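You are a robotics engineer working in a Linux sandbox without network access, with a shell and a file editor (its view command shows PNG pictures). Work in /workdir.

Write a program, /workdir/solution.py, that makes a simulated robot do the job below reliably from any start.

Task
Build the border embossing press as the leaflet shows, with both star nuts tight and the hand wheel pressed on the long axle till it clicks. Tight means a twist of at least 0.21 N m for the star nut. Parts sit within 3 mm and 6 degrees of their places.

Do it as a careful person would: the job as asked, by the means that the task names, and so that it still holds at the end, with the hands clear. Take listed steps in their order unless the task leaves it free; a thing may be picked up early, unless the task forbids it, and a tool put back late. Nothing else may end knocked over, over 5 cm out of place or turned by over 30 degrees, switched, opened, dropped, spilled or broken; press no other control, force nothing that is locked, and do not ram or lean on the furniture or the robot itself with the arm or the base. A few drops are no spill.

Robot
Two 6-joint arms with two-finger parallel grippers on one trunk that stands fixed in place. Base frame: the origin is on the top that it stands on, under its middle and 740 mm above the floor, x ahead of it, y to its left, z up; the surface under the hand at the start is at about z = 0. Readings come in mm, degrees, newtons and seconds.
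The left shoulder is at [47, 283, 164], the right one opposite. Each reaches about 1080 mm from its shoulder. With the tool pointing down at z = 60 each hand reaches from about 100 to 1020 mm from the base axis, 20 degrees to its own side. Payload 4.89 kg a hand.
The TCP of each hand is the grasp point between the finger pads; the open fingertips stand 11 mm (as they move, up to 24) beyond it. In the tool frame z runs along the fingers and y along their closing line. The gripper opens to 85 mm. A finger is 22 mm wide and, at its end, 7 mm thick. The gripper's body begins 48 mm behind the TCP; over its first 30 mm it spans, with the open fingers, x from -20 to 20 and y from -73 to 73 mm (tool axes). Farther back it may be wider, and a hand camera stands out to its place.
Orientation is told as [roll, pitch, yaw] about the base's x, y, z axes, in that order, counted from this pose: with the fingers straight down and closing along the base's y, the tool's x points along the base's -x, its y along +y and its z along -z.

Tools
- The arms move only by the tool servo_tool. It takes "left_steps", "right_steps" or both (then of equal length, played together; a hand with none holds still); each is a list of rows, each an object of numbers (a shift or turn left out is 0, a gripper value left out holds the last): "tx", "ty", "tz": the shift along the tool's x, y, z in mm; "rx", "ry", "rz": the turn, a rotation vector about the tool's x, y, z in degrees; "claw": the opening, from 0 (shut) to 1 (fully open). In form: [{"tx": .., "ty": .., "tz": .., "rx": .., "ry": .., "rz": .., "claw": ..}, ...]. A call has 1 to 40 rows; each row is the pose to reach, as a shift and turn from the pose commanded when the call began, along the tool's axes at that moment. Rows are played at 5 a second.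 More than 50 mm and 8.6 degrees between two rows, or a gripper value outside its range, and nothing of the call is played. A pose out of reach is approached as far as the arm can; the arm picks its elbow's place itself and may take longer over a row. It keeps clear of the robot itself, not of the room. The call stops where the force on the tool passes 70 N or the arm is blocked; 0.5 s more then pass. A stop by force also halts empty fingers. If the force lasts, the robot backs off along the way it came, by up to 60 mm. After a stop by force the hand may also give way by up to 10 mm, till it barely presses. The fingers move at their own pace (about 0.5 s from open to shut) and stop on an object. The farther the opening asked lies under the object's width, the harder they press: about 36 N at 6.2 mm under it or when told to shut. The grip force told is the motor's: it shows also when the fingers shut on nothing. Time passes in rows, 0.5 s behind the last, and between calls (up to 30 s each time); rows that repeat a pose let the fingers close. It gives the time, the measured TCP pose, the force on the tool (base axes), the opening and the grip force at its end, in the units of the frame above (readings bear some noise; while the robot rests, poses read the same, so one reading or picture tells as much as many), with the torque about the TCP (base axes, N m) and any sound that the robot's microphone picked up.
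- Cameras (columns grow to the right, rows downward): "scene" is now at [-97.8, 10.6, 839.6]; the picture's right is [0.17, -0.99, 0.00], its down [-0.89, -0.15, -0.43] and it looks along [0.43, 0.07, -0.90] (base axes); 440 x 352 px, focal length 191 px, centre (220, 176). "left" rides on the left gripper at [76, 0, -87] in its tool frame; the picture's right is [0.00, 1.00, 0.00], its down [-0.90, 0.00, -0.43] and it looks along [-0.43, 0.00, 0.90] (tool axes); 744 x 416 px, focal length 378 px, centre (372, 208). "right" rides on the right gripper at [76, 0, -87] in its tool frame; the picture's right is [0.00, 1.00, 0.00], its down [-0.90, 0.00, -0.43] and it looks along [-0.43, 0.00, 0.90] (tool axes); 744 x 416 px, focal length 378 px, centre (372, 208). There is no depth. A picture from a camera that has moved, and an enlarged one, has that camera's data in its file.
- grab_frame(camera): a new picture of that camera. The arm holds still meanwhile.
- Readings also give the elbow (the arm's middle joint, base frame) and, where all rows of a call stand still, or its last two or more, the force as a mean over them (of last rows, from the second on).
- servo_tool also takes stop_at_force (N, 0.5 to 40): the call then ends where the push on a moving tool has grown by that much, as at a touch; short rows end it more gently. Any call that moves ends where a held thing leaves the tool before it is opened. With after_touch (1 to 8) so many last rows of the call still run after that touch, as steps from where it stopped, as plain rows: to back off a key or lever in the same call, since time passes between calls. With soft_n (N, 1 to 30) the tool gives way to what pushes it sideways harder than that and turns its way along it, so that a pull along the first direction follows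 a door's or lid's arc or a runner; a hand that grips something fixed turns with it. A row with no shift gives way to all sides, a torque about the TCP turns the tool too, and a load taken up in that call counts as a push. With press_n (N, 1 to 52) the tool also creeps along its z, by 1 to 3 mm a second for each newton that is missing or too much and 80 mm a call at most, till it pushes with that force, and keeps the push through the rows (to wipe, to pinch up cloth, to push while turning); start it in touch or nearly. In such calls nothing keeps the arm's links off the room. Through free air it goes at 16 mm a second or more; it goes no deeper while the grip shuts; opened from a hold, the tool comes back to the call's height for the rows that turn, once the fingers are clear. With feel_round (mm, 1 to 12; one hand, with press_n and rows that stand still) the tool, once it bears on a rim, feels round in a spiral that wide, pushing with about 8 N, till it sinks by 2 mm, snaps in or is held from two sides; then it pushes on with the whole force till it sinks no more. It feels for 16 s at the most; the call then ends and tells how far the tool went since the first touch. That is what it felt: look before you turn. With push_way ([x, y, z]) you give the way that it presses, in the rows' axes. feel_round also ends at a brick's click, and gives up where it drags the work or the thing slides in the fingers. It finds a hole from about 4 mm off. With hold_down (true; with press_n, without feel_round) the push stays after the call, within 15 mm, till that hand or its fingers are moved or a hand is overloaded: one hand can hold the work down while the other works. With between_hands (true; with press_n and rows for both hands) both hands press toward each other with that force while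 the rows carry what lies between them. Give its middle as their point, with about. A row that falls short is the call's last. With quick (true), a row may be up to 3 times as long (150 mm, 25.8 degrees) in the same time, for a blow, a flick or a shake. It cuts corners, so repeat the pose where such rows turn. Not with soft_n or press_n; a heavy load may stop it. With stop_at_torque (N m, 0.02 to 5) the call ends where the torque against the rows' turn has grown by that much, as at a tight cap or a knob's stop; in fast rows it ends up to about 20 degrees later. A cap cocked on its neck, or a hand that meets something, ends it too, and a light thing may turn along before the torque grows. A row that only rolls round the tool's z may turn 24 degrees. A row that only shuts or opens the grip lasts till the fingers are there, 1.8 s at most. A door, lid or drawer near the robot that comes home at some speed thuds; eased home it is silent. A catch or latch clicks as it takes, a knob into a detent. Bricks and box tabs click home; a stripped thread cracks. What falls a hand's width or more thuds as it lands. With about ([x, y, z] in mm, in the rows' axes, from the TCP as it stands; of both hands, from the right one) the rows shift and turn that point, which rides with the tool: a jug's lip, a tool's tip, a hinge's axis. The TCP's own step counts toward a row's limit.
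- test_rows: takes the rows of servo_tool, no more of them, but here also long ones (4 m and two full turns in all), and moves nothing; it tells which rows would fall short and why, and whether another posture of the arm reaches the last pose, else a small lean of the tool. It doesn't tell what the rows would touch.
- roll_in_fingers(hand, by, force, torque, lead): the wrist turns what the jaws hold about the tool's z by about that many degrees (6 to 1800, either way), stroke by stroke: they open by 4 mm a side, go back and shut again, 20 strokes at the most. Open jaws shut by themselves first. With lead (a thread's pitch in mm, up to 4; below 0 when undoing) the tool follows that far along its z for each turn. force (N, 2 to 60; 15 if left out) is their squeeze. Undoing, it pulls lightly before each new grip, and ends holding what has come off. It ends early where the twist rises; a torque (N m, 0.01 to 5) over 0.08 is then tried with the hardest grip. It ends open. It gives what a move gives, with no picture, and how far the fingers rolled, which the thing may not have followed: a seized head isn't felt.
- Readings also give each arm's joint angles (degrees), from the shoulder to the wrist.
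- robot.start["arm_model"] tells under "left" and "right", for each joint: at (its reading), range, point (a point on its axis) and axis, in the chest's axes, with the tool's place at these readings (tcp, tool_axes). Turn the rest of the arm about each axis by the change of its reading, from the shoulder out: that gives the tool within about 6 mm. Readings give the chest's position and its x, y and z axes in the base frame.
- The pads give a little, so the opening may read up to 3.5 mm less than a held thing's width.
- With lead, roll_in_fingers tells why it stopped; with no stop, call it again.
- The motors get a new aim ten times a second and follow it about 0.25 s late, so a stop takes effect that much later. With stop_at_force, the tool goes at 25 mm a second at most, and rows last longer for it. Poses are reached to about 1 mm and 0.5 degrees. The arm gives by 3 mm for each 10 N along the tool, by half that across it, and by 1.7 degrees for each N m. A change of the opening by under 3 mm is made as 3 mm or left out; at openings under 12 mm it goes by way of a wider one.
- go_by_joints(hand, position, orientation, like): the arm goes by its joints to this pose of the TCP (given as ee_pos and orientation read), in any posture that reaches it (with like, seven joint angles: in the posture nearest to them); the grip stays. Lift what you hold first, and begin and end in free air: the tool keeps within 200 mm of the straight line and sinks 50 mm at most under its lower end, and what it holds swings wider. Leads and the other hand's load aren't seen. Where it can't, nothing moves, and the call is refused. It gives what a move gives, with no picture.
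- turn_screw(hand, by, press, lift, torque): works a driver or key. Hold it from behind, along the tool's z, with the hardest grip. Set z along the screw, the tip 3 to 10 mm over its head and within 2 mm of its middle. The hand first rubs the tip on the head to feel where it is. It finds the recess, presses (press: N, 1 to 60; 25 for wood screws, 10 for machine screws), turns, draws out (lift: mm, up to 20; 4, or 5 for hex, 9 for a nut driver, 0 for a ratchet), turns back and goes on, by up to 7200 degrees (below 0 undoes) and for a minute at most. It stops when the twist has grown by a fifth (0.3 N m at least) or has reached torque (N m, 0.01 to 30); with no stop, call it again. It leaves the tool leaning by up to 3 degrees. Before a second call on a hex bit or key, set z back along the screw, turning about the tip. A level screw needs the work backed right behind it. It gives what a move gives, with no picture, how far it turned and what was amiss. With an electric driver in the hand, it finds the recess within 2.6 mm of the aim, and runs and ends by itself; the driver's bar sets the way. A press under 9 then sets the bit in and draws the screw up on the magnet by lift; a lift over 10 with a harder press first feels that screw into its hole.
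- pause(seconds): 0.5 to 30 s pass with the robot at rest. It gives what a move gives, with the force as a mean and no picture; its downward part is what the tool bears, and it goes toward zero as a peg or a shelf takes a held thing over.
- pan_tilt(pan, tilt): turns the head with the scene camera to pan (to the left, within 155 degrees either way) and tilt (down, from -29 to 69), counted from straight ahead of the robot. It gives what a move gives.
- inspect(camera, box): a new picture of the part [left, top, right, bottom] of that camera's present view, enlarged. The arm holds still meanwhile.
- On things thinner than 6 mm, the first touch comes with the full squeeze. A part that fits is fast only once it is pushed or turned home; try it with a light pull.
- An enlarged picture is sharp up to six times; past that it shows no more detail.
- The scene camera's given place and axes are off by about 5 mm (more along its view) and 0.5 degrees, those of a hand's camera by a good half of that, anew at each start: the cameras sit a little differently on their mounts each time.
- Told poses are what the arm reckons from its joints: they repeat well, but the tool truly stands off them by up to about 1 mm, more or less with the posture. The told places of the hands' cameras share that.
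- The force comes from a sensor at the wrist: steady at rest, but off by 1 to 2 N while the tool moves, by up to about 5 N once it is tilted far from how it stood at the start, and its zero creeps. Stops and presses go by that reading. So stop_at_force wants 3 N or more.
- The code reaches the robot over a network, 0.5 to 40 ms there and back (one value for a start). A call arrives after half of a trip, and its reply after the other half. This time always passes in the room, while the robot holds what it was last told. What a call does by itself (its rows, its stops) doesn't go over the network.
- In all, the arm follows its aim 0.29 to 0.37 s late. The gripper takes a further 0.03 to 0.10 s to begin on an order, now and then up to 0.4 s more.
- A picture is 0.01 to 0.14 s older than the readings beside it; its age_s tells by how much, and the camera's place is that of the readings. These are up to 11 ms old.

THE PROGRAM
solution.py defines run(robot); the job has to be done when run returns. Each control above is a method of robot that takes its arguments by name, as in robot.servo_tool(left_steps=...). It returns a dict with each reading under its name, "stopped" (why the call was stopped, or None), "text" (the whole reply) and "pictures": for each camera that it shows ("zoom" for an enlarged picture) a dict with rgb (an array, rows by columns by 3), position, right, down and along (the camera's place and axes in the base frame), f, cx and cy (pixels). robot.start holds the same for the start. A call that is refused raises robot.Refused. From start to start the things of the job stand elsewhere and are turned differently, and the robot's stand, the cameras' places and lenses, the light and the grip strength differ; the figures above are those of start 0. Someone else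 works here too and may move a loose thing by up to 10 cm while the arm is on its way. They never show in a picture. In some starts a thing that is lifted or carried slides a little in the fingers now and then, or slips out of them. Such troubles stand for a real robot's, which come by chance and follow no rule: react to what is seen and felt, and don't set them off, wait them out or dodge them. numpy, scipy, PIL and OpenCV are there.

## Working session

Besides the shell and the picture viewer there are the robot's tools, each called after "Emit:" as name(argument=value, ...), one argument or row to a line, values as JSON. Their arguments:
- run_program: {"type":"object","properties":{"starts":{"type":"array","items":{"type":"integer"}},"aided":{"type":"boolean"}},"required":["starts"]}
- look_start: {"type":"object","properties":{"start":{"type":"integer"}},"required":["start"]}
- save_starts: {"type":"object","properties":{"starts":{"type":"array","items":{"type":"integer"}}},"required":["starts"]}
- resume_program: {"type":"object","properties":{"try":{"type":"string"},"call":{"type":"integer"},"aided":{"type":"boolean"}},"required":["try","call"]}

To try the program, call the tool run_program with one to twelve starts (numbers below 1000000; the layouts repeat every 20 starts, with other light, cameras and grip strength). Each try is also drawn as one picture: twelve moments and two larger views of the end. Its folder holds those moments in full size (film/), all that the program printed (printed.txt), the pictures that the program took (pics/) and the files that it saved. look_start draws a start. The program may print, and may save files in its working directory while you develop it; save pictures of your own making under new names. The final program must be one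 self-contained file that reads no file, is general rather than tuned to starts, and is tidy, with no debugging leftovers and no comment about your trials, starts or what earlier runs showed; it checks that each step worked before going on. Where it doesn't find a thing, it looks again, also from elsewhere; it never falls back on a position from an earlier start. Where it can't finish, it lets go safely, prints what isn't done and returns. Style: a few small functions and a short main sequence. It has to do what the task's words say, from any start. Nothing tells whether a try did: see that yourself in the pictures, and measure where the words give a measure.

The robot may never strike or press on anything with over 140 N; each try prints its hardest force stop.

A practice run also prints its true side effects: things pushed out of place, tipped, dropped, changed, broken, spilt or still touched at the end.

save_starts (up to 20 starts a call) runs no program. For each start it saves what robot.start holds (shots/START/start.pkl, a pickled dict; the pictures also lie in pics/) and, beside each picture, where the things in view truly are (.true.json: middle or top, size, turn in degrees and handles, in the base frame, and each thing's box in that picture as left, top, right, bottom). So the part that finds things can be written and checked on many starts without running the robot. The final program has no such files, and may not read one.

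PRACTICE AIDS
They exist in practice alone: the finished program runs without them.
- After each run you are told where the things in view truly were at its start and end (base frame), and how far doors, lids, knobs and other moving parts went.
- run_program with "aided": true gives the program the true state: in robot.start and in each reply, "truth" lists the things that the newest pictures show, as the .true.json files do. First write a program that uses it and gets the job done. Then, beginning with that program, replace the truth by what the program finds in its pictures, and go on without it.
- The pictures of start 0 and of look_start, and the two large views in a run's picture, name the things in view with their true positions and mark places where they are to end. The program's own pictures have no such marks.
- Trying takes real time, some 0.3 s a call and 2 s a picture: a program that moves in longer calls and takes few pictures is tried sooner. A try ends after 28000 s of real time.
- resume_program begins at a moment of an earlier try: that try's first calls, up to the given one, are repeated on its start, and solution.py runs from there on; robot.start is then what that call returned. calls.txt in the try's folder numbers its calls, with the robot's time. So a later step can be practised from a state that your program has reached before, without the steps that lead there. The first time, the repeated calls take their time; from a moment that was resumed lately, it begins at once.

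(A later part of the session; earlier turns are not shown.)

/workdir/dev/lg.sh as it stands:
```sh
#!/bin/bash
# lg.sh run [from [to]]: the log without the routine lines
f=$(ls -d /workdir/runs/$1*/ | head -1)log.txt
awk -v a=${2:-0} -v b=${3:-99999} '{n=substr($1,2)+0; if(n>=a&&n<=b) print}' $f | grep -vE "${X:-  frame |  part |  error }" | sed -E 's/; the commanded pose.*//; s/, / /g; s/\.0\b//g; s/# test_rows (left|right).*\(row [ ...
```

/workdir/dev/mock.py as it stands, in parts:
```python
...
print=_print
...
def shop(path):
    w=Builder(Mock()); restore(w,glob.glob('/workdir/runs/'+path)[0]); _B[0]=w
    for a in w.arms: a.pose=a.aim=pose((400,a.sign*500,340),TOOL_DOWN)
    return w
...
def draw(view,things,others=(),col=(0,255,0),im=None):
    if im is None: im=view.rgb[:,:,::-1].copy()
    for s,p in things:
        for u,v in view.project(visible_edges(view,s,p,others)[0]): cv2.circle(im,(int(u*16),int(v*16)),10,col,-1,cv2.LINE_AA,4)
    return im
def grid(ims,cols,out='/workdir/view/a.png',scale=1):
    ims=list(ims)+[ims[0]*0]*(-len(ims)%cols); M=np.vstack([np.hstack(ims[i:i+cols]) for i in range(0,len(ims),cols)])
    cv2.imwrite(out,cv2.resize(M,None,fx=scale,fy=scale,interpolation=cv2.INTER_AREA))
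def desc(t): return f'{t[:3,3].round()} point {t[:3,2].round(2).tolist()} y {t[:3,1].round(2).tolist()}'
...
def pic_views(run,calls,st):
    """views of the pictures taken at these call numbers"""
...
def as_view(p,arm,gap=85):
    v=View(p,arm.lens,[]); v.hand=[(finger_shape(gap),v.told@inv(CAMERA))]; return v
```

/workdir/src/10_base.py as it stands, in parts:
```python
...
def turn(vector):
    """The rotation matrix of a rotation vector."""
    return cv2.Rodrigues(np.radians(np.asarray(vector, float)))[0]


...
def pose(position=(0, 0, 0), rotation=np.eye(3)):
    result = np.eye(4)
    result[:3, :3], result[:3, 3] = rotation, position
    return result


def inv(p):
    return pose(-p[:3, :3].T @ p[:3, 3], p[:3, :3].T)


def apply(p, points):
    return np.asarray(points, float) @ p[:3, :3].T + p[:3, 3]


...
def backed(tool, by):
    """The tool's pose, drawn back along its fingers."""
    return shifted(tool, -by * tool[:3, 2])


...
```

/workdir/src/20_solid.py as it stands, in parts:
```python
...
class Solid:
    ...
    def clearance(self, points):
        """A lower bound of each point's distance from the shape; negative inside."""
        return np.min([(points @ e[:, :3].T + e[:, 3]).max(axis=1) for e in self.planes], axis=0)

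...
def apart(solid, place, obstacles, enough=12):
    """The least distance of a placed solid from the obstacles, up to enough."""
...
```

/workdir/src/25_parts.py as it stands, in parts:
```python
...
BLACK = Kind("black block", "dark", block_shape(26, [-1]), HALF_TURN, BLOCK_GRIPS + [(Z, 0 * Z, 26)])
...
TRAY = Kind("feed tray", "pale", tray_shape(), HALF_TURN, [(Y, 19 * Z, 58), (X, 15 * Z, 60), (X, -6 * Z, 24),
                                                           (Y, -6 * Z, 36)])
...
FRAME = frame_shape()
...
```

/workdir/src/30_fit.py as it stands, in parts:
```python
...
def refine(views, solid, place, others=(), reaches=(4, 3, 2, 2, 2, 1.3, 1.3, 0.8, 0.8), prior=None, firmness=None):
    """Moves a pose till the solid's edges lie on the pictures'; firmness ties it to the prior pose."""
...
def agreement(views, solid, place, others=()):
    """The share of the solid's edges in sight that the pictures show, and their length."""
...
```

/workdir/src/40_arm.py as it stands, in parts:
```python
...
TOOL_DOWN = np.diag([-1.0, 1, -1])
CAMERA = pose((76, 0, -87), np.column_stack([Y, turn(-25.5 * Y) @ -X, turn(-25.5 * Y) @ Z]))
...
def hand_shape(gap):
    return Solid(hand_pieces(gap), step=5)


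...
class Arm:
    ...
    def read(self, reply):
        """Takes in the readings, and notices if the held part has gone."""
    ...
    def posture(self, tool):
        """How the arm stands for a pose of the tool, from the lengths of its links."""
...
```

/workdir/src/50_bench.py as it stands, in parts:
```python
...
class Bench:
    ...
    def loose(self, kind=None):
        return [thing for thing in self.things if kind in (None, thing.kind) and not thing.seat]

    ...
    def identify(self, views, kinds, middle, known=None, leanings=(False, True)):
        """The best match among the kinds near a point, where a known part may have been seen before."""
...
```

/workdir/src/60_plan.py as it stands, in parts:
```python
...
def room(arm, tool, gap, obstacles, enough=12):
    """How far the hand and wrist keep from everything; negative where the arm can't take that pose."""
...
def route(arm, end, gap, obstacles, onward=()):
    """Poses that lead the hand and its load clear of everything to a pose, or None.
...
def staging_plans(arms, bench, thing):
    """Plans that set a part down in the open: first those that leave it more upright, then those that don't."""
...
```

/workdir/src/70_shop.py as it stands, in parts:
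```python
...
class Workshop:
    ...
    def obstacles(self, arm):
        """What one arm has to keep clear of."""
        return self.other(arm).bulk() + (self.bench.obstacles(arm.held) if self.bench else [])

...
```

Emit:
run_program(
  starts=[127],
)

```text
start 127: the program ran to its end; ended at 983 s after 521 calls; force stops 0; side effects: none; picture: runs/042_start127/film.png
truly, at the start (base frame, mm): brass block middle [290.0, 335.0, 17.0], turned -93.0 degrees; white block middle [219.0, 82.0, 24.0], turned 46.0 degrees; black block middle [271.0, 532.0, 22.0], turned 24.0 degrees; black block middle [188.0, -229.0, 13.0], turned 34.0 degrees; rubber roller middle [440.0, 406.0, 24.0], turned 180.0 degrees; pattern roller middle [370.0, 415.0, 24.0], turned -180.0 degrees; top plate middle [440.0, -25.0, 21.0], turned -90.0 degrees; feed tray middle [417.0, -182.0, 34.0], turned 95.0 degrees; feed tray middle [543.0, 521.0, 21.0], turned -79.0 degrees; hand wheel middle [251.0, -144.0, 32.0], turned -141.0 degrees; star nut middle [377.0, 87.0, 17.0], turned -157.0 degrees; press leaflet middle [619.0, 154.0, 133.0], turned -89.0 degrees; napkin middle [381.0, 761.0, 27.0], its own corners [[279.0, 867.0, 45.0], [317.0, 730.0, 0.0], [472.0, 665.0, 8.0], [531.0, 746.0, 15.0]], 23% lying open; press frame middle [355.0, 200.0, 70.0], turned -90.0 degrees; blue project board middle [335.0, 200.0, 9.0], turned -90.0 degrees; teal ribbon reel middle [670.0, -300.0, 10.0], turned 90.0 degrees
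truly, at the end (base frame, mm): brass block middle [355.0, 253.0, 47.0], turned 90.0 degrees; brass block middle [356.0, 147.0, 47.0], turned 90.0 degrees; white block middle [355.0, 147.0, 70.0], turned -90.0 degrees; white block middle [355.0, 253.0, 70.0], turned 90.0 degrees; black block middle [271.0, 532.0, 22.0], turned 24.0 degrees; black block middle [188.0, -229.0, 13.0], turned 34.0 degrees; rubber roller middle [355.0, 192.0, 55.0], turned 0.0 degrees; pattern roller middle [356.0, 200.0, 85.0], turned -180.0 degrees; top plate middle [440.0, -25.0, 21.0], turned -90.0 degrees; feed tray middle [417.0, -182.0, 34.0], turned 95.0 degrees; feed tray middle [543.0, 521.0, 21.0], turned -79.0 degrees; hand wheel middle [251.0, -144.0, 32.0], turned -143.0 degrees; star nut middle [377.0, 87.0, 17.0], turned -157.0 degrees; star nut middle [328.0, -108.0, 17.0], turned 176.0 degrees; teal ribbon reel middle [670.0, -300.0, 10.0], turned 90.0 degrees; gold ribbon reel middle [646.0, -404.0, 30.0], turned 90.0 degrees
```

```bash
cd /workdir; cat runs/042_start127/printed.txt; W=170 X='  frame |  part |  error |found|examined|shut|down|hover| in ' dev/lg.sh 042_start127 | head -70; diff <(awk '{print $1,$4}' runs/041_start127/calls.txt) <(awk '{print $1,$4}' runs/042_start127/calls.txt) | head -5
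```

```text
[30] mount left 4 [-2.1 1.5 -0.2 0.3 0.3 -0] frame [354.9 200.1 9.2 0.1 0 0.1]
[38] mount right 2 [-0.4 -0.2 -3.8 0 0.1 0] frame [355.5 201.7 9 0.3 0 -0.1]
[66] doubt [252.5 -142.9 36.5] ['hand wheel'] 0.7
[72] doubt [188 -226.2 12.3] ['black block'] 0.66
[72]   heap [411.2 -155.8 29.8] 8 117
[78] doubt [411.2 -155.8 29.8] ['black block'] 0.51
[78]   heap [497 541.6 18.4] 8 109
[86] doubt [497 541.6 18.4] ['black block'] 0
[86]   heap [224 402 26] 7 101
[92] doubt [224 402 26] ['black block'] 0
[92] missing ['black block']
[118] doubt [187.3 -227.1 20] ['black block'] 0.49
[123] doubt [642.7 -368.8 20] ['black block'] 0
[123]   heap [416 -203 61] 7 62
[129] doubt [416 -203 61] ['black block'] 0
[129]   heap [218.2 402.5 26.8] 6 55
[137] doubt [218.2 402.5 26.8] ['black block'] 0
[137]   heap [224 -141.2 16.3] 6 49
[145] doubt [224 -141.2 16.3] ['black block'] 0
[145] missing ['black block']
[158]   heap [224.6 96.8 30.3] 12 31
[158]   heap [420 413 14] 5 19
[158]   heap [231 105 60.7] 3 14
[158]   heap [490 280 21] 3 11
[158]   heap [490 315 21] 2 8
[158] missing ['black block']
[184] doubt [188.8 -226.2 16.1] ['black block'] 0.63
[191] doubt [736.5 592.8 20.1] ['black block'] 0
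[196] doubt [737 -262 20] ['black block'] 0
[201] doubt [624.1 775.2 20.5] ['black block'] 0
[207] doubt [558.1 795.2 19.2] ['black block'] 0
[213] doubt [594.8 778 20.7] ['black block'] 0
[219] doubt [577.2 780.9 23] ['black block'] 0
[224] doubt [554.8 845.1 15.8] ['black block'] 0
[224]   heap [497 462.9 25.4] 8 86
[230] doubt [497 462.9 25.4] ['black block'] 0
[230]   heap [234 76 35] 7 78
[236] doubt [234 76 35] ['black block'] 0
[236]   heap [386 87 97] 7 71
[242] doubt [386 87 97] ['black block'] 0
[274] check brass block [0.4 0.4 -0.8 -0.1 -0.2 0.2] True
[274] SAVED 1 real 470 cpu 248
[306] check brass block [0.4 0.1 -0.8 -0 -0.2 -0] True
[306] SAVED 2 real 521 cpu 268
[344] check rubber roller [0 0.2 -0.3 -0.6 -0 0.3] True
[344] SAVED 3 real 561 cpu 277
[398] check white block [0.1 0.1 -0.6 -0.1 0.1 -0.2] True
[398] SAVED 4 real 641 cpu 301
[430] check white block [0.4 -0.1 -1.2 -0.1 0.1 0.1] True
[430] SAVED 5 real 682 cpu 311
[468] check pattern roller [1.1 -0.6 -1.1 0.1 -0 0.1] True
[468] SAVED 6 real 724 cpu 320
[468] missing ['black block']
[501] doubt [358 411.6 20] ['black block'] 0
[508] MOVE right 27 [229.6 -249.2 190.1] [0.4 -0.7 -100] [-0.2 0.8 -0.2] None
[509] doubt [187.6 -226.5 15.3] ['black block'] 0.6
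[511] MOVE right 23 [588.6 -359.8 193.6] [-0.9 -0.9 -100] [0.1 0.2 -0.1] None
[514] MOVE right 8 [399.5 -499.1 341.2] [-0.4 -0.7 -100] [-0.1 0.6 -0.3] None
[514] doubt [635.5 -358.3 18.8] ['black block'] 0
[516] MOVE right 19 [213.9 -287.1 177.1] [-12.5 -22.1 -96.7] [0.8 1.1 -0.3] None
[519] doubt [168.3 -367.1 20] ['black block'] 0
[519]   heap [420 -203 59.5] 6 115
75,80c75,80
< 75 test_rows
< 76 servo_tool
< 77 inspect
< 78 test_rows
```

```bash
cd /workdir; cat > /tmp/t.py <<'E'
exec(open('/workdir/dev/mock.py').read())
w=shop('038_start87/state_8.pkl'); b=w.bench
t=[t for t in b.loose(TRAY) if t.pose[1,3]>300][0]
p=next(staging_plans(w.arms,b,t)); arm=p.arm; obs=b.obstacles(t)
P=pic_views('041_start127',[516],None)[0]; v=as_view(P,arm); end=v.told@inv(CAMERA); print('end',desc(end))
for yaw in (-150,-60,30,120):
    goal=pose((343,-22,34),turn(yaw*Z)); tool=goal@p.grasp.hold
    r=[round(room(arm,backed(tool,by),p.grasp.width+9,obs,100),1) for by in (0,30,50,80)]
    print(yaw,desc(tool),r,[round(arm.posture(backed(tool,by)).slack) for by in (0,30,50,80)])
    if r[0]>0:
        arm.pose=arm.aim=backed(tool,80); arm.gap=p.grasp.width+9; t.pose=goal
        print(arm.posture(arm.aim).wrist.round(), arm.posture(arm.aim).elbow)
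        print('park',route(arm,pose((400,500,340),TOOL_DOWN),85,w.obstacles(arm)) is not None)
        for q in route(arm,end,85,w.obstacles(arm)) or []:
            po=arm.posture(q); fr=[(FRAME,b.frame)]
            print(desc(q),'slack',round(po.slack),'hand',round(apart(hand_shape(85),q,fr,100)),'wrist',(FRAME.clearance(apply(inv(b.frame),po.wrist))-55).round(), 'room',round(room(arm,q,85,w.obstacles(arm))))
E
OMP_NUM_THREADS=1 python3 /tmp/t.py
```

```text
end [349. 205. 279.] point [-0.24, 0.13, -0.96] y [0.5, 0.87, -0.0]
-150 [339. -25.  56.] point [0.75, 0.43, -0.5] y [-0.5, 0.87, 0.0] [np.float64(-13.2), np.float64(-16.3), np.float64(-17.8), np.float64(-19.2)] [-13, -16, -18, -19]
-60 [346. -26.  56.] point [-0.43, 0.75, -0.5] y [-0.87, -0.5, 0.0] [np.float64(-7.8), np.float64(-8.0), np.float64(-8.1), np.float64(-8.3)] [-8, -8, -8, -8]
30 [347. -19.  56.] point [-0.75, -0.43, -0.5] y [0.5, -0.87, 0.0] [np.float64(-14.7), np.float64(-31.0), np.float64(-41.9), np.float64(-58.3)] [19, 17, 16, 14]
120 [340. -18.  56.] point [0.43, -0.75, -0.5] y [0.87, 0.5, 0.0] [np.float64(5.0), np.float64(6.2), np.float64(3.9), np.float64(-14.3)] [77, 44, 21, -14]
[[231. 171. 182.]
 [201. 224. 217.]
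 [190. 243. 229.]
 [212. 220. 233.]
 [145. 245. 137.]
 [168. 306. 137.]
 [191. 367. 137.]] [279.  330.3 517.1]
park False
```

```bash
cd /workdir; cat > solution.py <<'E'
def run(robot):
    s = robot.start
    print(s['left_ee_pos'], s['left_orientation'], s['left_joint angles'], s['left_force'])
    robot.pan_tilt(pan=25, tilt=60)
    robot.grab_frame(camera='scene')
E
python3 - <<'E'
import glob,re,numpy as np
best=[];each=[]
for f in glob.glob('/workdir/runs/03[89]*/log.txt')+glob.glob('/workdir/runs/025*/log.txt'):
    d={}
    for l in open(f):
        m=re.match(r'\[(\d+)\]   frame \[.*\] \[([\d.]+), ([\d.]+)\]',l)
        if m: d.setdefault(m[1],[]).append((float(m[2]),float(m[3])))
    for k,v in d.items():
        best.append((sum(a*b for a,b in v)/max(1e-9,sum(b for a,b in v)),max(a for a,b in v),f.split('/')[-2],k,v))
best.sort(); print(len(best)); [print(b) for b in best[:8]]; print(np.percentile([b[0] for b in best],[1,10,50]))
for f in sorted(glob.glob('/workdir/runs/0[234]*/log.txt')):
    for l in open(f):
        m=re.match(r"\[(\d+)\] doubt \[([-\d.]+), ([-\d.]+), ([-\d.]+)\] (\[.*\]) ([\d.]+)",l)
        if m and 0.5<float(m[6])<0.7: print(f.split('/')[-2],l.strip())
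E
```

```text
1341
(0.7079970535751338, 0.85, '025_start45', '334', [(0.67, 760.41), (0.85, 203.47)])
(0.7144843121954093, 0.8, '038_start87', '557', [(0.67, 446.78), (0.8, 232.41)])
(0.7175656054558598, 0.84, '038_start87', '610', [(0.66, 432.86), (0.84, 203.52)])
(0.7181011648675062, 0.88, '038_start85', '556', [(0.67, 686.32), (0.88, 203.91)])
(0.7403141624116051, 0.89, '025_start45', '339', [(0.7, 737.51), (0.89, 198.63)])
(0.7451190168783305, 0.77, '039_start111', '667', [(0.7, 302.83), (0.77, 549.15)])
(0.7477819436610372, 0.84, '038_start96', '411', [(0.72, 694.84), (0.84, 209.33)])
(0.749829549440015, 0.78, '039_start111', '492', [(0.74, 645.18), (0.78, 210.2)])
[0.75580016 0.79563676 0.85190806]
022_start1 [66] doubt [160.1, 231.2, 17.6] ['black block'] 0.64
022_start1 [297] doubt [160.2, 230.9, 18.5] ['black block'] 0.63
022_start1 [412] doubt [159.8, 231.2, 17.3] ['black block'] 0.61
023_start15 [66] doubt [419.4, 315.3, 23.5] ['pattern roller'] 0.63
023_start15 [74] doubt [480.8, -343.8, 24.5] ['feed tray'] 0.61
023_start2 [66] doubt [193.3, 226.4, 23.1] ['white block'] 0.66
023_start21 [66] doubt [368.5, 215.7, 19.6] ['pattern roller'] 0.62
024_start22 [66] doubt [264.4, 260.9, 22.0] ['black block'] 0.65
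024_start22 [74] doubt [194.7, -169.4, 22.7] ['black block'] 0.65
024_start22 [82] doubt [369.7, 265.1, 21.7] ['pattern roller'] 0.63
024_start22 [90] doubt [354.4, -332.4, 36.5] ['white block', 'feed tray'] 0.65
024_start22 [98] doubt [192.7, 226.9, 24.6] ['white block'] 0.62
024_start23 [66] doubt [490.0, 315.8, 23.8] ['rubber roller', 'black block'] 0.66
024_start23 [74] doubt [237.2, -20.5, 25.1] ['white block', 'feed tray'] 0.64
024_start23 [82] doubt [394.6, -183.3, 18.2] ['brass block', 'pattern roller'] 0.64
024_start23 [88] doubt [444.3, -243.9, 39.7] ['feed tray'] 0.64
024_start23 [94] doubt [420.1, 315.5, 23.8] ['pattern roller'] 0.61
024_start23 [102] doubt [282.1, -299.3, 16.9] ['black block'] 0.62
024_start26 [66] doubt [237.7, -399.8, 11.6] ['black block'] 0.64
024_start27 [60] doubt [252.2, -143.8, 34.7] ['hand wheel'] 0.63
024_start27 [66] doubt [188.3, -228.0, 12.8] ['black block'] 0.61
024_start35 [66] doubt [481.0, -343.7, 24.4] ['feed tray'] 0.64
025_start28 [66] doubt [419.7, 364.9, 22.9] ['pattern roller'] 0.6
025_start30 [63] doubt [180.5, -72.2, 23.9] ['black block'] 0.56
025_start31 [66] doubt [419.9, 315.1, 21.8] ['pattern roller'] 0.64
025_start31 [74] doubt [175.7, -315.7, 11.6] ['black block'] 0.57
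025_start32 [66] doubt [553.7, -283.6, 16.2] ['brass block', 'pattern roller'] 0.64
025_start32 [72] doubt [419.5, 265.4, 22.0] ['pattern roller'] 0.61
025_start32 [80] doubt [262.1, 280.4, 22.2] ['black block'] 0.6
025_start33 [66] doubt [419.4, 114.7, 25.0] ['pattern roller'] 0.65
025_start33 [74] doubt [249.0, 127.9, 23.5] ['black block'] 0.65
025_start34 [66] doubt [418.8, 315.3, 23.3] ['pattern roller'] 0.64
025_start36 [66] doubt [207.9, 206.6, 21.2] ['white block'] 0.64
025_start37 [66] doubt [490.3, 265.2, 23.6] ['rubber roller', 'black block'] 0.64
025_start37 [74] doubt [240.8, 291.1, 21.6] ['black block'] 0.63
025_start38 [66] doubt [284.8, 210.4, 23.7] ['white block'] 0.66
025_start38 [74] doubt [312.7, 343.9, 21.8] ['black block'] 0.64
025_start42 [66] doubt [369.1, 265.6, 20.1] ['pattern roller'] 0.65
029_start24 [66] doubt [419.6, 214.6, 21.9] ['pattern roller'] 0.65
029_start39 [66] doubt [419.4, 314.9, 24.1] ['pattern roller'] 0.63
029_start39 [467] doubt [376.0, 673.7, 22.6] ['feed tray'] 0.51
029_start39 [540] doubt [610.9, 673.7, 27.2] ['feed tray'] 0.56
029_start39 [548] doubt [366.3, 688.3, 33.9] ['feed tray'] 0.53
029_start39 [554] doubt [613.8, 674.3, 25.0] ['feed tray'] 0.52
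029_start39 [560] doubt [607.7, 748.3, 26.6] ['feed tray'] 0.52
029_start39 [565] doubt [349.8, 739.3, 28.4] ['feed tray'] 0.51
029_start39 [661] doubt [452.6, 630.5, 25.0] ['feed tray'] 0.53
029_start39 [677] doubt [342.4, 658.4, 23.8] ['feed tray'] 0.51
029_start39 [741] doubt [610.7, 673.9, 27.0] ['feed tray'] 0.55
029_start39 [749] doubt [606.4, 673.0, 36.1] ['feed tray'] 0.55
029_start39 [755] doubt [368.8, 689.2, 42.3] ['feed tray'] 0.54
029_start39 [761] doubt [619.2, 748.8, 27.5] ['feed tray'] 0.54
029_start39 [809] doubt [376.2, 671.7, 25.9] ['feed tray'] 0.52
029_start39 [895] doubt [605.2, 670.5, 39.9] ['feed tray'] 0.56
029_start39 [903] doubt [361.8, 687.9, 41.1] ['feed tray'] 0.55
029_start39 [909] doubt [621.6, 681.1, 39.3] ['feed tray'] 0.55
029_start39 [915] doubt [611.1, 673.9, 26.6] ['feed tray'] 0.55
029_start39 [921] doubt [622.5, 683.2, 35.3] ['feed tray'] 0.54
029_start39 [927] doubt [732.3, 758.7, 26.4] ['feed tray'] 0.52
029_start39 [1043] doubt [686.7, 756.8, 27.2] ['feed tray'] 0.59
029_start39 [1050] doubt [652.1, 768.5, 24.3] ['feed tray'] 0.56
029_start39 [1055] doubt [610.8, 675.7, 23.2] ['feed tray'] 0.54
029_start39 [1061] doubt [618.1, 744.7, 32.6] ['feed tray'] 0.54
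029_start39 [1066] doubt [612.9, 674.5, 25.0] ['feed tray'] 0.53
029_start39 [1110] doubt [454.0, 631.5, 23.6] ['feed tray'] 0.53
029_start39 [1196] doubt [606.9, 674.3, 33.9] ['feed tray'] 0.56
029_start39 [1204] doubt [608.9, 672.2, 30.1] ['feed tray'] 0.54
029_start39 [1210] doubt [365.8, 688.1, 37.6] ['feed tray'] 0.52
029_start39 [1216] doubt [692.0, 736.2, 30.8] ['feed tray'] 0.52
029_start39 [1221] doubt [622.9, 684.3, 33.4] ['feed tray'] 0.51
029_start39 [1342] doubt [611.0, 674.5, 24.8] ['feed tray'] 0.54
029_start39 [1350] doubt [618.9, 747.4, 28.9] ['feed tray'] 0.54
029_start39 [1355] doubt [623.9, 692.2, 27.2] ['feed tray'] 0.53
029_start39 [1361] doubt [365.7, 690.3, 34.3] ['feed tray'] 0.52
029_start39 [1367] doubt [711.5, 696.2, 31.0] ['feed tray'] 0.52
029_start39 [1372] doubt [623.7, 689.7, 28.3] ['feed tray'] 0.51
029_start39 [1411] doubt [343.4, 668.7, 31.6] ['feed tray'] 0.53
029_start39 [1419] doubt [341.9, 659.1, 22.9] ['feed tray'] 0.51
029_start39 [1499] doubt [687.5, 758.3, 25.3] ['feed tray'] 0.56
029_start39 [1506] doubt [611.7, 674.1, 25.8] ['feed tray'] 0.54
029_start39 [1512] doubt [336.0, 659.5, 21.3] ['feed tray'] 0.52
029_start39 [1518] doubt [710.6, 695.4, 32.9] ['feed tray'] 0.51
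029_start41 [66] doubt [358.3, -370.0, 31.5] ['feed tray'] 0.66
029_start41 [72] doubt [250.2, -344.5, 31.2] ['hand wheel'] 0.62
029_start41 [78] doubt [369.2, 216.0, 23.0] ['pattern roller'] 0.6
029_start43 [66] doubt [419.6, 314.5, 24.1] ['pattern roller'] 0.64
029_start43 [716] doubt [300.7, -247.3, 32.8] ['hand wheel'] 0.64
029_start46 [66] doubt [258.2, -62.9, 24.8] ['white block', 'feed tray'] 0.64
029_start46 [72] doubt [398.8, -306.8, 35.0] ['feed tray'] 0.65
029_start46 [78] doubt [419.8, 264.5, 22.9] ['pattern roller'] 0.63
029_start46 [86] doubt [488.9, 264.3, 26.3] ['rubber roller'] 0.6
029_start48 [66] doubt [541.6, -207.5, 16.2] ['brass block'] 0.64
029_start48 [255] doubt [475.0, 738.8, 13.8] ['rubber roller'] 0.53
029_start48 [785] doubt [682.0, 822.6, 23.4] ['rubber roller'] 0.58
029_start48 [792] doubt [682.8, 822.9, 22.0] ['rubber roller'] 0.56
029_start48 [797] doubt [476.0, 724.1, 31.6] ['rubber roller'] 0.51
029_start52 [66] doubt [418.8, 263.6, 25.1] ['pattern roller'] 0.64
029_start52 [748] doubt [683.3, 692.6, 24.5] ['rubber roller'] 0.52
029_start52 [755] doubt [634.2, 735.7, 19.3] ['rubber roller'] 0.52
032_start66 [66] doubt [420.5, 265.8, 22.2] ['pattern roller'] 0.63
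032_start69 [66] doubt [419.5, 264.2, 21.5] ['pattern roller'] 0.61
032_start69 [336] doubt [419.2, 263.9, 22.8] ['pattern roller'] 0.66
032_start72 [66] doubt [419.2, 265.8, 23.2] ['brass block', 'pattern roller'] 0.65
032_start72 [74] doubt [553.9, -284.9, 14.8] ['brass block'] 0.57
032_start72 [142] doubt [555.2, -283.7, 9.1] ['brass block'] 0.56
032_start75 [66] doubt [564.7, -158.5, 16.9] ['white block', 'star nut'] 0.62
032_start75 [78] doubt [563.2, 393.0, 12.2] ['brass block'] 0.61
032_start79 [66] doubt [419.3, 314.9, 23.2] ['pattern roller'] 0.62
032_start79 [80] doubt [499.7, -267.2, 37.5] ['feed tray'] 0.66
037_start64 [750] doubt [693.4, -569.7, 17.4] ['star nut'] 0.56
038_start61 [66] doubt [369.2, 215.2, 23.2] ['pattern roller'] 0.64
038_start61 [716] doubt [732.5, 386.4, 20.0] ['star nut'] 0.51
038_start61 [723] doubt [573.6, 573.9, 17.4] ['star nut'] 0.61
038_start61 [735] doubt [617.2, 577.2, 18.5] ['star nut'] 0.55
038_start61 [741] doubt [593.4, 593.4, 15.5] ['star nut'] 0.54
038_start61 [746] doubt [559.8, 654.1, 18.7] ['star nut'] 0.58
038_start61 [751] doubt [585.4, 647.4, 19.6] ['star nut'] 0.58
038_start61 [756] doubt [588.3, 641.8, 17.4] ['star nut'] 0.56
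038_start61 [823] doubt [741.2, 367.3, 19.9] ['star nut'] 0.53
038_start61 [835] doubt [594.9, 563.1, 19.3] ['star nut'] 0.65
038_start61 [848] doubt [551.5, 580.7, 20.5] ['star nut'] 0.57
038_start61 [854] doubt [717.8, -496.6, 22.4] ['star nut'] 0.56
038_start61 [861] doubt [593.9, 591.6, 16.7] ['star nut'] 0.59
038_start61 [866] doubt [616.6, 573.2, 23.6] ['star nut'] 0.55
038_start61 [990] doubt [572.7, 571.9, 21.1] ['star nut'] 0.61
038_start61 [996] doubt [595.2, 562.9, 19.3] ['star nut'] 0.6
038_start61 [1002] doubt [619.0, 576.1, 20.7] ['star nut'] 0.59
038_start61 [1082] doubt [573.1, 571.6, 17.1] ['star nut'] 0.59
038_start61 [1088] doubt [593.4, 589.8, 18.2] ['star nut'] 0.63
038_start61 [1093] doubt [615.5, 573.8, 20.6] ['star nut'] 0.57
038_start61 [1112] doubt [585.9, 643.9, 16.1] ['star nut'] 0.6
038_start83 [66] doubt [280.5, -300.2, 16.6] ['black block'] 0.52
038_start85 [144] doubt [332.3, 577.1, 16.0] ['white block'] 0.52
038_start87 [60] doubt [375.4, 85.9, 18.0] ['black block', 'star nut'] 0.55
038_start87 [68] doubt [288.8, 332.6, 18.6] ['brass block'] 0.62
038_start87 [74] doubt [218.2, 80.6, 25.0] ['white block'] 0.63
038_start87 [80] doubt [214.5, 389.6, 25.0] ['white block'] 0.63
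038_start87 [86] doubt [269.8, 530.7, 21.3] ['black block'] 0.59
038_start87 [93] doubt [187.9, -229.5, 13.2] ['black block'] 0.69
038_start87 [123] doubt [188.3, -229.1, 14.9] ['black block'] 0.67
038_start87 [518] doubt [315.8, 445.7, 25.3] ['black block'] 0.58
038_start90 [63] doubt [370.0, 364.0, 23.2] ['pattern roller'] 0.63
038_start93 [66] doubt [420.0, 114.0, 23.6] ['pattern roller'] 0.66
038_start96 [383] doubt [293.1, 339.8, 23.1] ['black block'] 0.64
038_start98 [66] doubt [419.1, 265.4, 23.4] ['pattern roller'] 0.66
038_start98 [74] doubt [311.4, 344.9, 21.5] ['black block'] 0.65
039_start114 [416] doubt [421.0, 296.6, 24.3] ['pattern roller'] 0.68
042_start127 [72] doubt [188.0, -226.2, 12.3] ['black block'] 0.66
042_start127 [78] doubt [411.2, -155.8, 29.8] ['black block'] 0.51
042_start127 [184] doubt [188.8, -226.2, 16.1] ['black block'] 0.63
042_start127 [509] doubt [187.6, -226.5, 15.3] ['black block'] 0.6
```

Emit:
resume_program(
  try="runs/041_start127",
  call=513,
)

```text
start 127: the program ran to its end; ended at 1011 s after 2 calls; force stops 0; side effects: none; picture: runs/043_start127/film.png
truly, at the start (base frame, mm): brass block middle [290.0, 335.0, 17.0], turned -93.0 degrees; white block middle [219.0, 82.0, 24.0], turned 46.0 degrees; black block middle [271.0, 532.0, 22.0], turned 24.0 degrees; black block middle [188.0, -229.0, 13.0], turned 34.0 degrees; rubber roller middle [440.0, 406.0, 24.0], turned 180.0 degrees; pattern roller middle [370.0, 415.0, 24.0], turned -180.0 degrees; top plate middle [440.0, -25.0, 21.0], turned -90.0 degrees; feed tray middle [417.0, -182.0, 34.0], turned 95.0 degrees; feed tray middle [543.0, 521.0, 21.0], turned -79.0 degrees; hand wheel middle [251.0, -144.0, 32.0], turned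 -141.0 degrees; star nut middle [377.0, 87.0, 17.0], turned -157.0 degrees; press leaflet middle [619.0, 154.0, 133.0], turned -89.0 degrees; napkin middle [381.0, 761.0, 27.0], its own corners [[279.0, 867.0, 45.0], [317.0, 730.0, 0.0], [472.0, 665.0, 8.0], [531.0, 746.0, 15.0]], 23% lying open; press frame middle [355.0, 200.0, 70.0], turned -90.0 degrees; blue project board middle [335.0, 200.0, 9.0], turned -90.0 degrees; teal ribbon reel middle [670.0, -300.0, 10.0], turned 90.0 degrees
truly, at the end (base frame, mm): black block middle [355.0, 253.0, 98.0], turned -90.0 degrees; rubber roller middle [355.0, 190.0, 55.0], turned 0.0 degrees; pattern roller middle [355.0, 200.0, 85.0], turned -180.0 degrees; top plate middle [440.0, -25.0, 21.0], turned -90.0 degrees; feed tray middle [417.0, -182.0, 34.0], turned 95.0 degrees; feed tray middle [343.0, -22.0, 34.0], turned -150.0 degrees; hand wheel middle [251.0, -144.0, 32.0], turned -143.0 degrees; star nut middle [328.0, -108.0, 17.0], turned 176.0 degrees; press frame middle [355.0, 200.0, 70.0], turned -90.0 degrees; blue project board middle [335.0, 200.0, 9.0], turned -90.0 degrees; press leaflet middle [619.0, 154.0, 133.0], turned -89.0 degrees; gold ribbon reel middle [646.0, -404.0, 30.0], turned 90.0 degrees; pink ribbon reel middle [650.0, -400.0, 10.0], turned 90.0 degrees
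[307.5, 40.1, 94.6] [-0.4, -59.9, -59.5] [21.0, 34.0, 0.0, 159.7, 247.1, 57.1, -21.8] [0.6, 0.9, -0.1]
```

```bash
cd /workdir; python3 - <<'E'
import glob,re,numpy as np,collections
q=collections.defaultdict(list)
for f in sorted(glob.glob('/workdir/runs/03[89]*/log.txt')+glob.glob('/workdir/runs/025*/log.txt')):
    for l in open(f):
        m=re.match(r"\[(\d+)\] examined (\w+ \w+) (?:\d )?([\d.]+) ",l)
        if m and float(m[3])>0.3: q[m[2]].append(float(m[3]))
for k,v in q.items(): print(k,len(v),np.percentile(v,[0,5,25,50,90]).round(2))
E
grep -h "doubt" runs/042_start127/log.txt | head -3;  grep -h "found" runs/042_start127/log.txt; grep -n "doubt" -A1 runs/038_start87/log.txt | head -20
cat > /tmp/t.py <<'E'
exec(open('/workdir/dev/mock.py').read())
w=shop('042_start127/state_1.pkl'); b=w.bench; ims=[]
for lo,hi in ((67,72),(113,118),(179,184),(504,509)):
    vs=[as_view(p,w.arms[1]) for p in pic_views('042_start127',range(lo,hi+1),None)]
    m=b.identify(vs,[BLACK],np.array([188,-227,15.]))
    tr=refine(vs,BLACK.solid,pose((188,-229,13),turn(124*Z)))
    print(len(vs),m.quality,desc(m.pose),'true',agreement(vs,BLACK.solid,tr),desc(tr))
    ims+=[cv2.resize(draw(v,[(BLACK.solid,tr)],col=(0,0,255),im=draw(v,[(BLACK.solid,m.pose)])),(744,416)) for v in vs]
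grid(ims,2)
E
OMP_NUM_THREADS=1 python3 /tmp/t.py
```

```text
brass block 82 [0.77 0.84 0.88 0.91 0.95]
rubber roller 36 [0.62 0.64 0.68 0.72 0.78]
white block 86 [0.7  0.79 0.87 0.91 0.95]
pattern roller 38 [0.55 0.64 0.68 0.69 0.75]
feed tray 105 [0.67 0.77 0.82 0.86 0.9 ]
black block 93 [0.72 0.75 0.84 0.89 0.96]
top plate 43 [0.72 0.75 0.8  0.83 0.89]
star nut 90 [0.74 0.77 0.81 0.84 0.87]
hand wheel 37 [0.74 0.76 0.82 0.86 0.9 ]
[66] doubt [252.5, -142.9, 36.5] ['hand wheel'] 0.7
[72] doubt [188.0, -226.2, 12.3] ['black block'] 0.66
[78] doubt [411.2, -155.8, 29.8] ['black block'] 0.51
[60] found feed tray 0.81 [542.7, 521.2, 23.1] [-91.0, -9.0, -144.0]
[60] found white block 0.79 [218.3, 82.1, 24.0] [0.0, 0.0, 136.0]
[60] found brass block 0.78 [324.1, -156.4, 18.5] [5.0, 2.0, 160.0]
[60] found white block 0.76 [214.6, 391.3, 24.5] [-0.0, 0.0, 32.0]
[60] found brass block 0.74 [289.7, 334.5, 18.5] [-3.0, 1.0, -3.0]
[60] found top plate 0.7 [440.3, -23.8, 23.5] [1.0, -0.0, 0.0]
[60] found feed tray 0.7 [417.8, -178.3, 30.5] [1.0, -1.0, 5.0]
[60] found rubber roller 0.7 [440.2, 415.4, 23.5] [1.0, 59.0, 1.0]
[60] found star nut 0.7 [376.6, 87.1, 16.0] [3.0, -3.0, 37.0]
[60] found black block 0.69 [270.7, 532.4, 22.0] [1.0, -1.0, 114.0]
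[60] found star nut 0.69 [328.5, -105.9, 18.5] [3.0, 0.0, 9.0]
[60] found pattern roller 0.67 [370.2, 415.4, 20.4] [3.0, 11.0, 0.0]
[66] found hand wheel 0.7 [251.1, -143.4, 31.9] [-0.0, 2.0, -1.0]
11:[60] doubt [375.4, 85.9, 18.0] ['black block', 'star nut'] 0.55
12-[68]   close look 0.72
--
14:[68] doubt [288.8, 332.6, 18.6] ['brass block'] 0.62
15-[74]   close look 0.89
--
17:[74] doubt [218.2, 80.6, 25.0] ['white block'] 0.63
18-[80]   close look 0.83
--
20:[80] doubt [214.5, 389.6, 25.0] ['white block'] 0.63
21-[86]   close look 0.81
--
23:[86] doubt [269.8, 530.7, 21.3] ['black block'] 0.59
24-[93]   close look 0.81
--
26:[93] doubt [187.9, -229.5, 13.2] ['black block'] 0.69
27-[101]   close look 0.67
--
29:[123] doubt [188.3, -229.1, 14.9] ['black block'] 0.67
30-[129]   close look 0.8Traceback (most recent call last):
  File "/tmp/t.py", line 7, in <module>
    print(len(vs),m.quality,desc(m.pose),'true',agreement(vs,BLACK.solid,tr),desc(tr))
                            ~~~~^^^^^^^^
  File "<string>", line 29, in desc
TypeError: 'NoneType' object is not subscriptable
```

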